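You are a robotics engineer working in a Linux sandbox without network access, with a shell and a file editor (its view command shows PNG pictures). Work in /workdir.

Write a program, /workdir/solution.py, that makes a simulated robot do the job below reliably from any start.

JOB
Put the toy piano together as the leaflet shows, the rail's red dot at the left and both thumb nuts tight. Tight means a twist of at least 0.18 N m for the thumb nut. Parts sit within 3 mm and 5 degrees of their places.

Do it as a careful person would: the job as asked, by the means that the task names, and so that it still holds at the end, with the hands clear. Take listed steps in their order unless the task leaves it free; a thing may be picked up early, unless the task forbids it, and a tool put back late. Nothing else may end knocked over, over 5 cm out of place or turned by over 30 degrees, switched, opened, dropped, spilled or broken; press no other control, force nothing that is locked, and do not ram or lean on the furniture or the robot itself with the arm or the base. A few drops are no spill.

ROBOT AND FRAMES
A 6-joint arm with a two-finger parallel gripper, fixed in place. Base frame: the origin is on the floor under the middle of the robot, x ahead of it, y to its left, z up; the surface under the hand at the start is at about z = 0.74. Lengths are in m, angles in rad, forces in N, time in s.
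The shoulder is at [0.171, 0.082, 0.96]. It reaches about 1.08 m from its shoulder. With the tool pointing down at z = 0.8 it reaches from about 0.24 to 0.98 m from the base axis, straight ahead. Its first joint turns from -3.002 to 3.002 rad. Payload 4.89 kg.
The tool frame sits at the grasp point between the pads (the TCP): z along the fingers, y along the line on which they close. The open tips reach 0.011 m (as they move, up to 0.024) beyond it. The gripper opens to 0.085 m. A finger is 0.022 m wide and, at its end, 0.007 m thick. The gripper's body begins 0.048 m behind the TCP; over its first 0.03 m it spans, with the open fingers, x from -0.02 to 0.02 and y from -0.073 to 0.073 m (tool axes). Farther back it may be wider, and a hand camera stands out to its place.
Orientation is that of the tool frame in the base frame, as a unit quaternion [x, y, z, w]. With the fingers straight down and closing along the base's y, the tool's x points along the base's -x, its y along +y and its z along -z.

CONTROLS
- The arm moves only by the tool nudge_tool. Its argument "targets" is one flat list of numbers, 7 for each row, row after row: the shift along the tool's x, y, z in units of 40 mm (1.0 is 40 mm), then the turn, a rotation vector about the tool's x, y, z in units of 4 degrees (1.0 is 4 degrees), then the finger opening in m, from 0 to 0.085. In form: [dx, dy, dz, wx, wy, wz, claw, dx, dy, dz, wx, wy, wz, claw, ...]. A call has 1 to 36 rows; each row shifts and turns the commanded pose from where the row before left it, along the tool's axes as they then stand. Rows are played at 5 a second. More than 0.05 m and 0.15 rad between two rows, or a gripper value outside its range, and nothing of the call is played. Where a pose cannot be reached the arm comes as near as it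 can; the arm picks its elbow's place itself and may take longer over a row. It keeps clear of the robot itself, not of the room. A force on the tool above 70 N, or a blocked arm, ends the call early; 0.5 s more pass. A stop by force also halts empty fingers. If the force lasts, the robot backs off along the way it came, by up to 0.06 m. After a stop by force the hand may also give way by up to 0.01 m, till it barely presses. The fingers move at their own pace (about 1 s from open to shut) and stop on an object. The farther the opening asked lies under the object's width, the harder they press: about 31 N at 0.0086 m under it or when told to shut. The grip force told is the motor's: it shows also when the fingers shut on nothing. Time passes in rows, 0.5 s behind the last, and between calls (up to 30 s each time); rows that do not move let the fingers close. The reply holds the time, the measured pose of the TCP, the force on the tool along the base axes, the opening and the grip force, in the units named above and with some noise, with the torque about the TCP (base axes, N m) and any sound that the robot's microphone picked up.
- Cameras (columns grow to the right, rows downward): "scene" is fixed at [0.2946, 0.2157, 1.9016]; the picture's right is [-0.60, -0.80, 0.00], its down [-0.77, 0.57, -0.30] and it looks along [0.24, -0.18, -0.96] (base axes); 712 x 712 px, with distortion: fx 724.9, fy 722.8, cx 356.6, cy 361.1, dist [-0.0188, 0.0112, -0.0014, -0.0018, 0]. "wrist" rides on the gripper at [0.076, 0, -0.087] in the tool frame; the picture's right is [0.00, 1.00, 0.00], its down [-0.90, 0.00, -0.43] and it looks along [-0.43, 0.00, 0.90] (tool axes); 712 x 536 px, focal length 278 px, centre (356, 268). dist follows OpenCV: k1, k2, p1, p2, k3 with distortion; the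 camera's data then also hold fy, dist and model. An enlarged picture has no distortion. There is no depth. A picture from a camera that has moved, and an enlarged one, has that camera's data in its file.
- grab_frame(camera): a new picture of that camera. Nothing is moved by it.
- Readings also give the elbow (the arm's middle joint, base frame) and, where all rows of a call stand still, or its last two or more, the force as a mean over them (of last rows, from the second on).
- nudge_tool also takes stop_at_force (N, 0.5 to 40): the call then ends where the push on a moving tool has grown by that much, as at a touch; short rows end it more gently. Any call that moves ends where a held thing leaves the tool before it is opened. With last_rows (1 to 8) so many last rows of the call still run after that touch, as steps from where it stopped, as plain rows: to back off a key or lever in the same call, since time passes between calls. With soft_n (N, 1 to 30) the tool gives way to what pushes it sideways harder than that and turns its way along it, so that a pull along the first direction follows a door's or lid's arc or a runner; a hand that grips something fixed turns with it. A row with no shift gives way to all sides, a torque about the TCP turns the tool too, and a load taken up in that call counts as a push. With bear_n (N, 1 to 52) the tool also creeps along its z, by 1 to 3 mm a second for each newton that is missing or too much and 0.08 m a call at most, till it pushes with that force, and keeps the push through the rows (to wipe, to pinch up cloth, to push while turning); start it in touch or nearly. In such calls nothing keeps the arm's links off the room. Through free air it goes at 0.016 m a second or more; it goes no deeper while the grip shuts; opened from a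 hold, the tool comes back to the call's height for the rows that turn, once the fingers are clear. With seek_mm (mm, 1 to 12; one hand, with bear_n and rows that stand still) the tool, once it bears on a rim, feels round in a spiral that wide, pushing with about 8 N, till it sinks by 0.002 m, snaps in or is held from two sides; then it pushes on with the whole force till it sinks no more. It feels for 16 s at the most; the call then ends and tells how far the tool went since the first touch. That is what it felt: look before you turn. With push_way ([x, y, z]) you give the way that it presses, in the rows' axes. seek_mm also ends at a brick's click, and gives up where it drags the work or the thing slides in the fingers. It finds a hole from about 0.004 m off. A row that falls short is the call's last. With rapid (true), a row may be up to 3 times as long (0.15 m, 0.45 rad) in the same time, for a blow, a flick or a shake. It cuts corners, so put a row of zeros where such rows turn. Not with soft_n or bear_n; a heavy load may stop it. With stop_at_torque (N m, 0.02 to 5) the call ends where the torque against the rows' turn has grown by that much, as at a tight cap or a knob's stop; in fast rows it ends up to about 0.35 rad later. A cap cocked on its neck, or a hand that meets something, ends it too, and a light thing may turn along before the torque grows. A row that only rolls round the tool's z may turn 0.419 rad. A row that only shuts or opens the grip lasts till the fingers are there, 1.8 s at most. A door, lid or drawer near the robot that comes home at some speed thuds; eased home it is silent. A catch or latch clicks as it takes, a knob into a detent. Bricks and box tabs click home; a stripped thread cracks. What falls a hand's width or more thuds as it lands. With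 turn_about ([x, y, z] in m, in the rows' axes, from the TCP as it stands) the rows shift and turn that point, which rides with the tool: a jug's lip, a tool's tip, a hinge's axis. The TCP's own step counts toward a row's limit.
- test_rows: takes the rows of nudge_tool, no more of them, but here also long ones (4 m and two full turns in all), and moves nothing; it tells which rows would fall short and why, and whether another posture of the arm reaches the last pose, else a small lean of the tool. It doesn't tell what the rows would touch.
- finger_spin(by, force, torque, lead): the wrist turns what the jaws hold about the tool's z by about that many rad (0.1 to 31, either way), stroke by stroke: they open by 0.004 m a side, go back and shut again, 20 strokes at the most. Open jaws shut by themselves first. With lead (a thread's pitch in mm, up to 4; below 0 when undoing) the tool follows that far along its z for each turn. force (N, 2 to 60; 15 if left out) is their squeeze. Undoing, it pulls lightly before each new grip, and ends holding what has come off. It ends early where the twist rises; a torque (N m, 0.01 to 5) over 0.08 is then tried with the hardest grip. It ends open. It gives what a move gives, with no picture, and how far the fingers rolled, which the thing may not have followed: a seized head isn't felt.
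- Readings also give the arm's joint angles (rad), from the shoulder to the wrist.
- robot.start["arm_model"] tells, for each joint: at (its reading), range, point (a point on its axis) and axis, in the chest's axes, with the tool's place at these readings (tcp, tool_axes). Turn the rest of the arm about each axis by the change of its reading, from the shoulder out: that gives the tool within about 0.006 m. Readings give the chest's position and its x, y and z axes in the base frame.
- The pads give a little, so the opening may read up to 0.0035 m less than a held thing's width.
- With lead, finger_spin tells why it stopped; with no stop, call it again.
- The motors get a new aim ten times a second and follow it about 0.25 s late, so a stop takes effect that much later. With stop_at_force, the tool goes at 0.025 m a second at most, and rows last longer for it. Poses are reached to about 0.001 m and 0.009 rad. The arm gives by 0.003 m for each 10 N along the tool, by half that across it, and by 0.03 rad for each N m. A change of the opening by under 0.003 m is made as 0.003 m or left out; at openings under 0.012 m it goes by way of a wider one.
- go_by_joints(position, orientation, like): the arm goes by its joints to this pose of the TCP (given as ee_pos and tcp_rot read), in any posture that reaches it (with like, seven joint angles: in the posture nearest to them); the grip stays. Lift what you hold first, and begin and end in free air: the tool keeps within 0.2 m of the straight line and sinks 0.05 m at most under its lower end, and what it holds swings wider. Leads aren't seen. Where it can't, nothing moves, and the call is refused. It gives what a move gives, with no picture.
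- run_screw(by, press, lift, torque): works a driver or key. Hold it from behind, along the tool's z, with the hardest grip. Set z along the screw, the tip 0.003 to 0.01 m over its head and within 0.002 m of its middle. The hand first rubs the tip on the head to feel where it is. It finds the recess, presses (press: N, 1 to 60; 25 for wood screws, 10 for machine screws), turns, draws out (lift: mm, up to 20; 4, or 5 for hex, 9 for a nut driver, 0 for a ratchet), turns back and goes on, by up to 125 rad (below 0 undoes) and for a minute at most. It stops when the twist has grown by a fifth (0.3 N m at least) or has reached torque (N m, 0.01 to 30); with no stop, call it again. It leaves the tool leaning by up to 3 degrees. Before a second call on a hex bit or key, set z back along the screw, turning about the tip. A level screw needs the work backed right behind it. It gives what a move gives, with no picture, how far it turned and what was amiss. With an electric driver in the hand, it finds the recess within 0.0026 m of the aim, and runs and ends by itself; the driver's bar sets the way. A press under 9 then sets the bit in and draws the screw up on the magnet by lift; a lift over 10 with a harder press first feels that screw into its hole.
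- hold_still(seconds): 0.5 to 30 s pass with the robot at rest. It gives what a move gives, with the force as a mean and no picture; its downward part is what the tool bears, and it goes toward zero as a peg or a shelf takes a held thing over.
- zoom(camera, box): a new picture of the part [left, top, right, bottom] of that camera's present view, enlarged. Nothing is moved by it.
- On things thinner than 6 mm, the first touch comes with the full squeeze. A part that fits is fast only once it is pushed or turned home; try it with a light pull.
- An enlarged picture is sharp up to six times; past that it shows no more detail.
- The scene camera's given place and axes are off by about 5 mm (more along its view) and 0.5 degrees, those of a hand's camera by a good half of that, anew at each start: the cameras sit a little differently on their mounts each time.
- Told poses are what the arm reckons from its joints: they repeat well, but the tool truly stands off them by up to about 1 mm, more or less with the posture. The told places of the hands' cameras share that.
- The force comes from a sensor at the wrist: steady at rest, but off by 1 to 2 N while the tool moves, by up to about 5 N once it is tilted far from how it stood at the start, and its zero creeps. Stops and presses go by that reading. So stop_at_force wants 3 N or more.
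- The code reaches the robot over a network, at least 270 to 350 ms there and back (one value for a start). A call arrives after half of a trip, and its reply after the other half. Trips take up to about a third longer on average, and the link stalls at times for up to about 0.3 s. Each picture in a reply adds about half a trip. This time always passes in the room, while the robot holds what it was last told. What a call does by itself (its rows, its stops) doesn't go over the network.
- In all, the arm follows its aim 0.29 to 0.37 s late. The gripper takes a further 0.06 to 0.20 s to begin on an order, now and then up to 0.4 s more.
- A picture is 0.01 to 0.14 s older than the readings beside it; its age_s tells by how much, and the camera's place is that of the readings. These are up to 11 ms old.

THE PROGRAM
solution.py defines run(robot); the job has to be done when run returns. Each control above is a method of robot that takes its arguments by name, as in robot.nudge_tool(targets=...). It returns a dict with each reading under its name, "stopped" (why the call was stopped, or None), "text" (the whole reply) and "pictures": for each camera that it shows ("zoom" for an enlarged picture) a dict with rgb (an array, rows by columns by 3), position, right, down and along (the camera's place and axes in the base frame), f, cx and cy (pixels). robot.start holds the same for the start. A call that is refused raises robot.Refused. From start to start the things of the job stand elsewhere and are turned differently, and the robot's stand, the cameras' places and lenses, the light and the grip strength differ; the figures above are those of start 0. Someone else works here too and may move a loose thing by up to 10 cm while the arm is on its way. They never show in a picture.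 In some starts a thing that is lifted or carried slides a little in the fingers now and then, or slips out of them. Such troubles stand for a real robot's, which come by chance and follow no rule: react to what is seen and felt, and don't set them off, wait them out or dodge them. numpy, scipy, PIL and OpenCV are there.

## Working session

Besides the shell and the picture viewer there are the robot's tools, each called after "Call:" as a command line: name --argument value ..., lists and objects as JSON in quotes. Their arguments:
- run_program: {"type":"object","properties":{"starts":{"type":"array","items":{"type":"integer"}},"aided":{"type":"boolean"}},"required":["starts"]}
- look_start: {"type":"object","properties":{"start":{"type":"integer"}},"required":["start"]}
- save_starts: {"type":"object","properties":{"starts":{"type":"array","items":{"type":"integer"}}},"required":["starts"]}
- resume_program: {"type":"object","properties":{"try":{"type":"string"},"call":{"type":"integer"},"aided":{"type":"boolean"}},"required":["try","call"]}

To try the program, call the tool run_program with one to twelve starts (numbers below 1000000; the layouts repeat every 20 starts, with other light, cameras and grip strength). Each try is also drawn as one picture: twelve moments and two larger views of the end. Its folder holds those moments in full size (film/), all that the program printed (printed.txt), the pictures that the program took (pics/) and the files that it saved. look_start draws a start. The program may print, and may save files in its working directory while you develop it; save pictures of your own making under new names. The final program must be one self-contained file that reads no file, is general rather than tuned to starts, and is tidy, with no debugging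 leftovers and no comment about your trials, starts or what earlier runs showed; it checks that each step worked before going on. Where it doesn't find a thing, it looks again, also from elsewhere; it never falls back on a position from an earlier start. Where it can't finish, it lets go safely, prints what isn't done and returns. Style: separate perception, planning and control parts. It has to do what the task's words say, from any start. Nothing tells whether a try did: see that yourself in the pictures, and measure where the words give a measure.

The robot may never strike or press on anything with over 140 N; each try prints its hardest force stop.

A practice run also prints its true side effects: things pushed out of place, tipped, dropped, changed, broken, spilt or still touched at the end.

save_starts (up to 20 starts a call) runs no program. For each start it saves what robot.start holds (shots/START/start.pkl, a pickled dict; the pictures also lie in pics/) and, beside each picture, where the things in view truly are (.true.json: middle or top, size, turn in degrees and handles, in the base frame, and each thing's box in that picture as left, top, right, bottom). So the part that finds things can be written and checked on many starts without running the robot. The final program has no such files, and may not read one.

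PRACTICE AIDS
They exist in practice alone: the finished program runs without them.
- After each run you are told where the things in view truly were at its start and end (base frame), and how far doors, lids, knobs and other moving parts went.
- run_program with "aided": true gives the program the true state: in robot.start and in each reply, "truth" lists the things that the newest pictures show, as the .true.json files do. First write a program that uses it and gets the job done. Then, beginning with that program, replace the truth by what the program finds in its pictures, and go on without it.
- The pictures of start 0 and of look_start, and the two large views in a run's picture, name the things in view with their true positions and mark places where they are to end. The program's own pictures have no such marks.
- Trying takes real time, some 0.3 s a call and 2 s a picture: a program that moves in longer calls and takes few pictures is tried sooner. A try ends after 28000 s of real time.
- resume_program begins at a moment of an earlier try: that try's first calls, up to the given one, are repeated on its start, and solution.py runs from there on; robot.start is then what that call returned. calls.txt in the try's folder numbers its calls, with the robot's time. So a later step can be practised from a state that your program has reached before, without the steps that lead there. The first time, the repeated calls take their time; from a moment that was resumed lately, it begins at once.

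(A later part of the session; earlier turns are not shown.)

View /tmp/o.png

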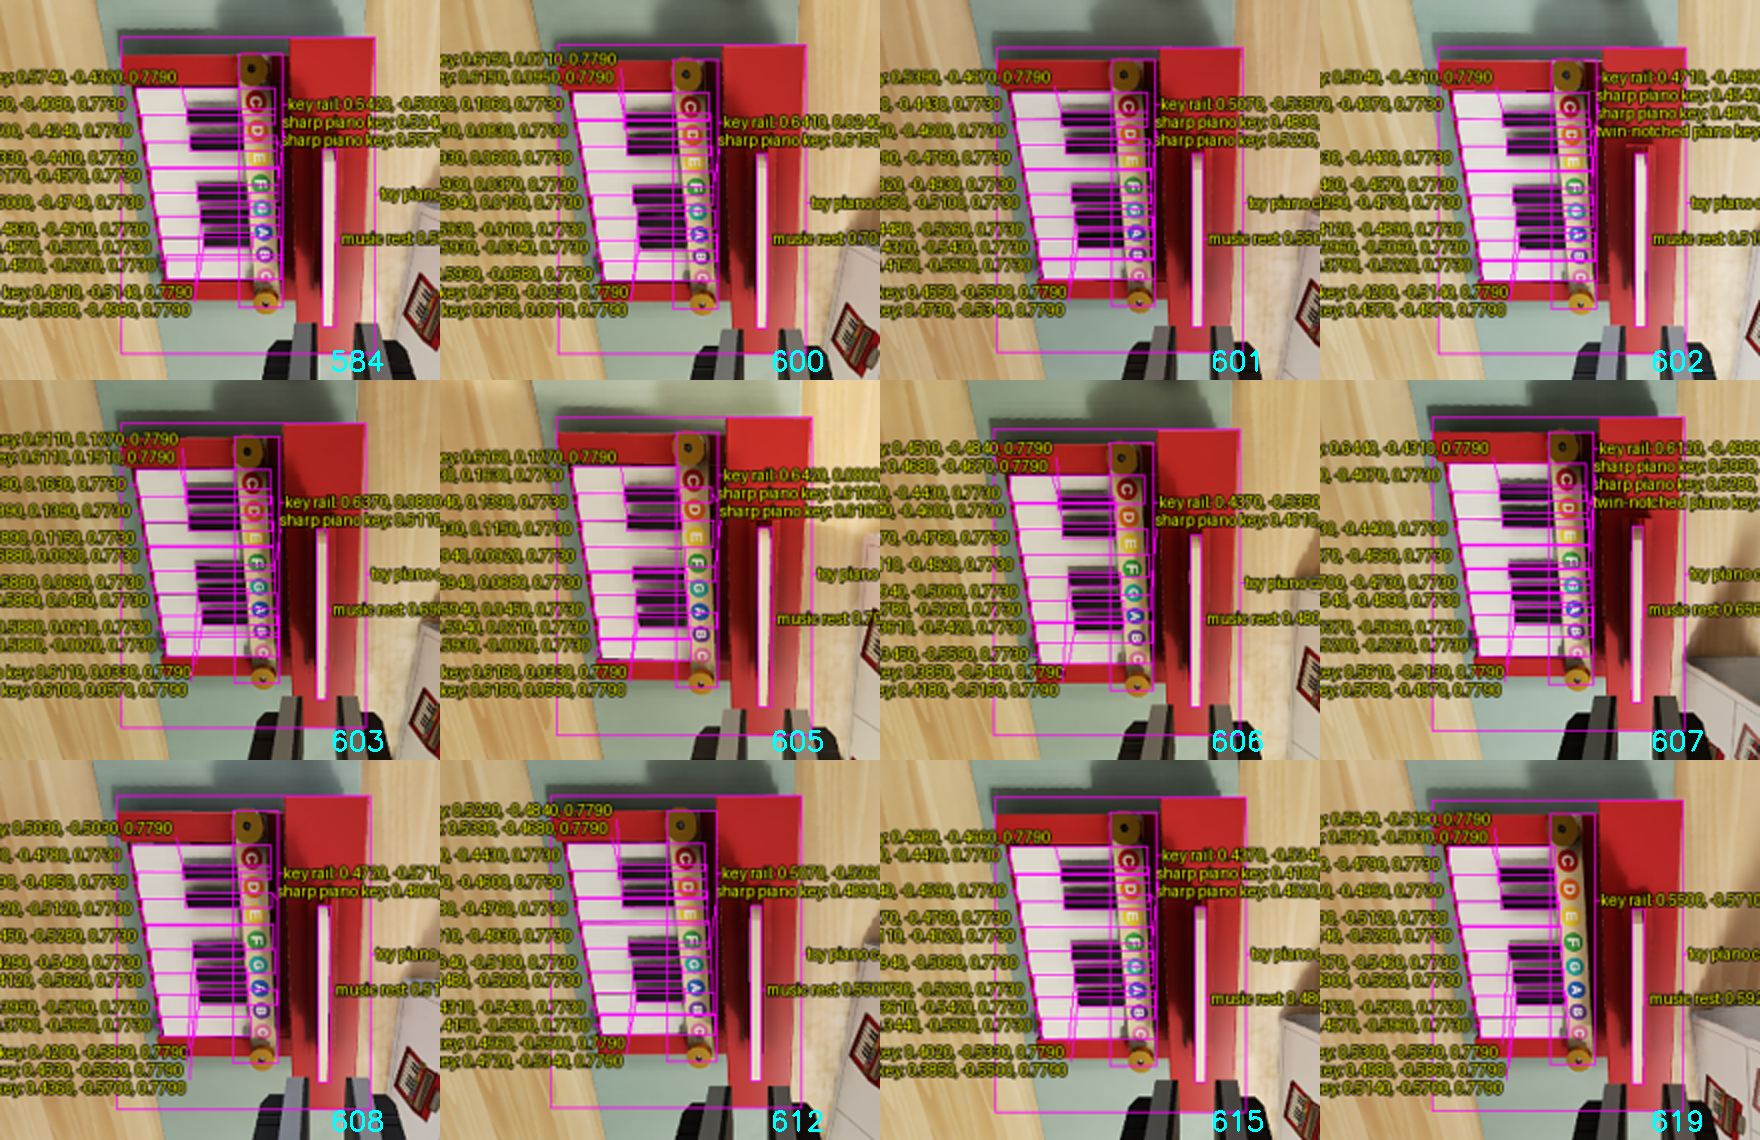

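View /tmp/o2.png

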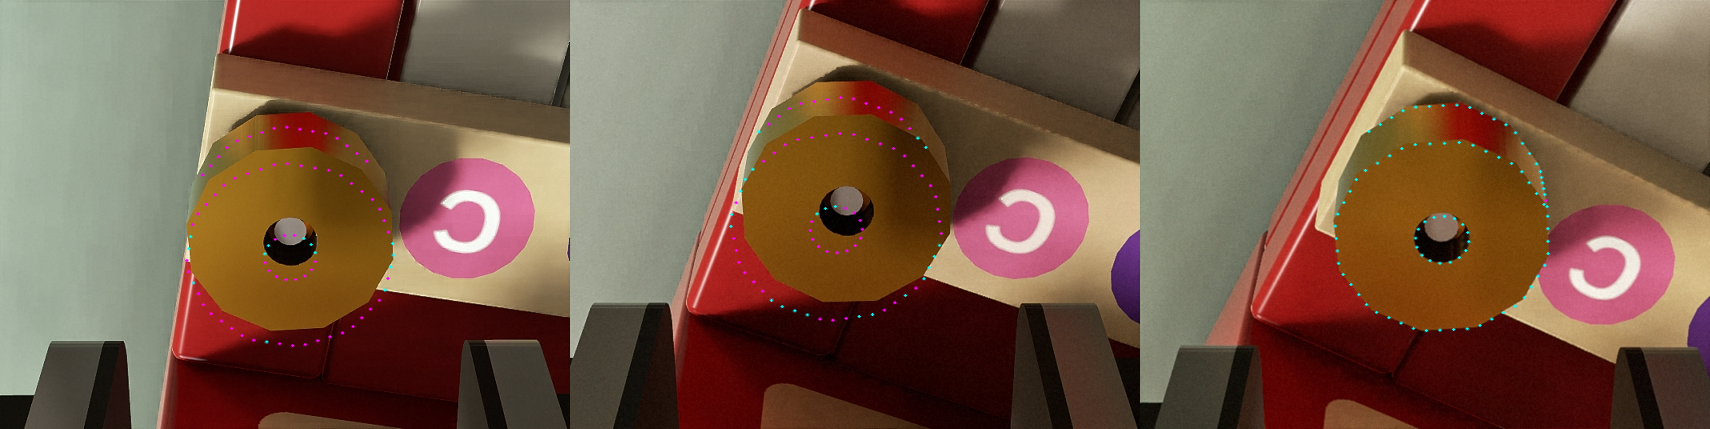

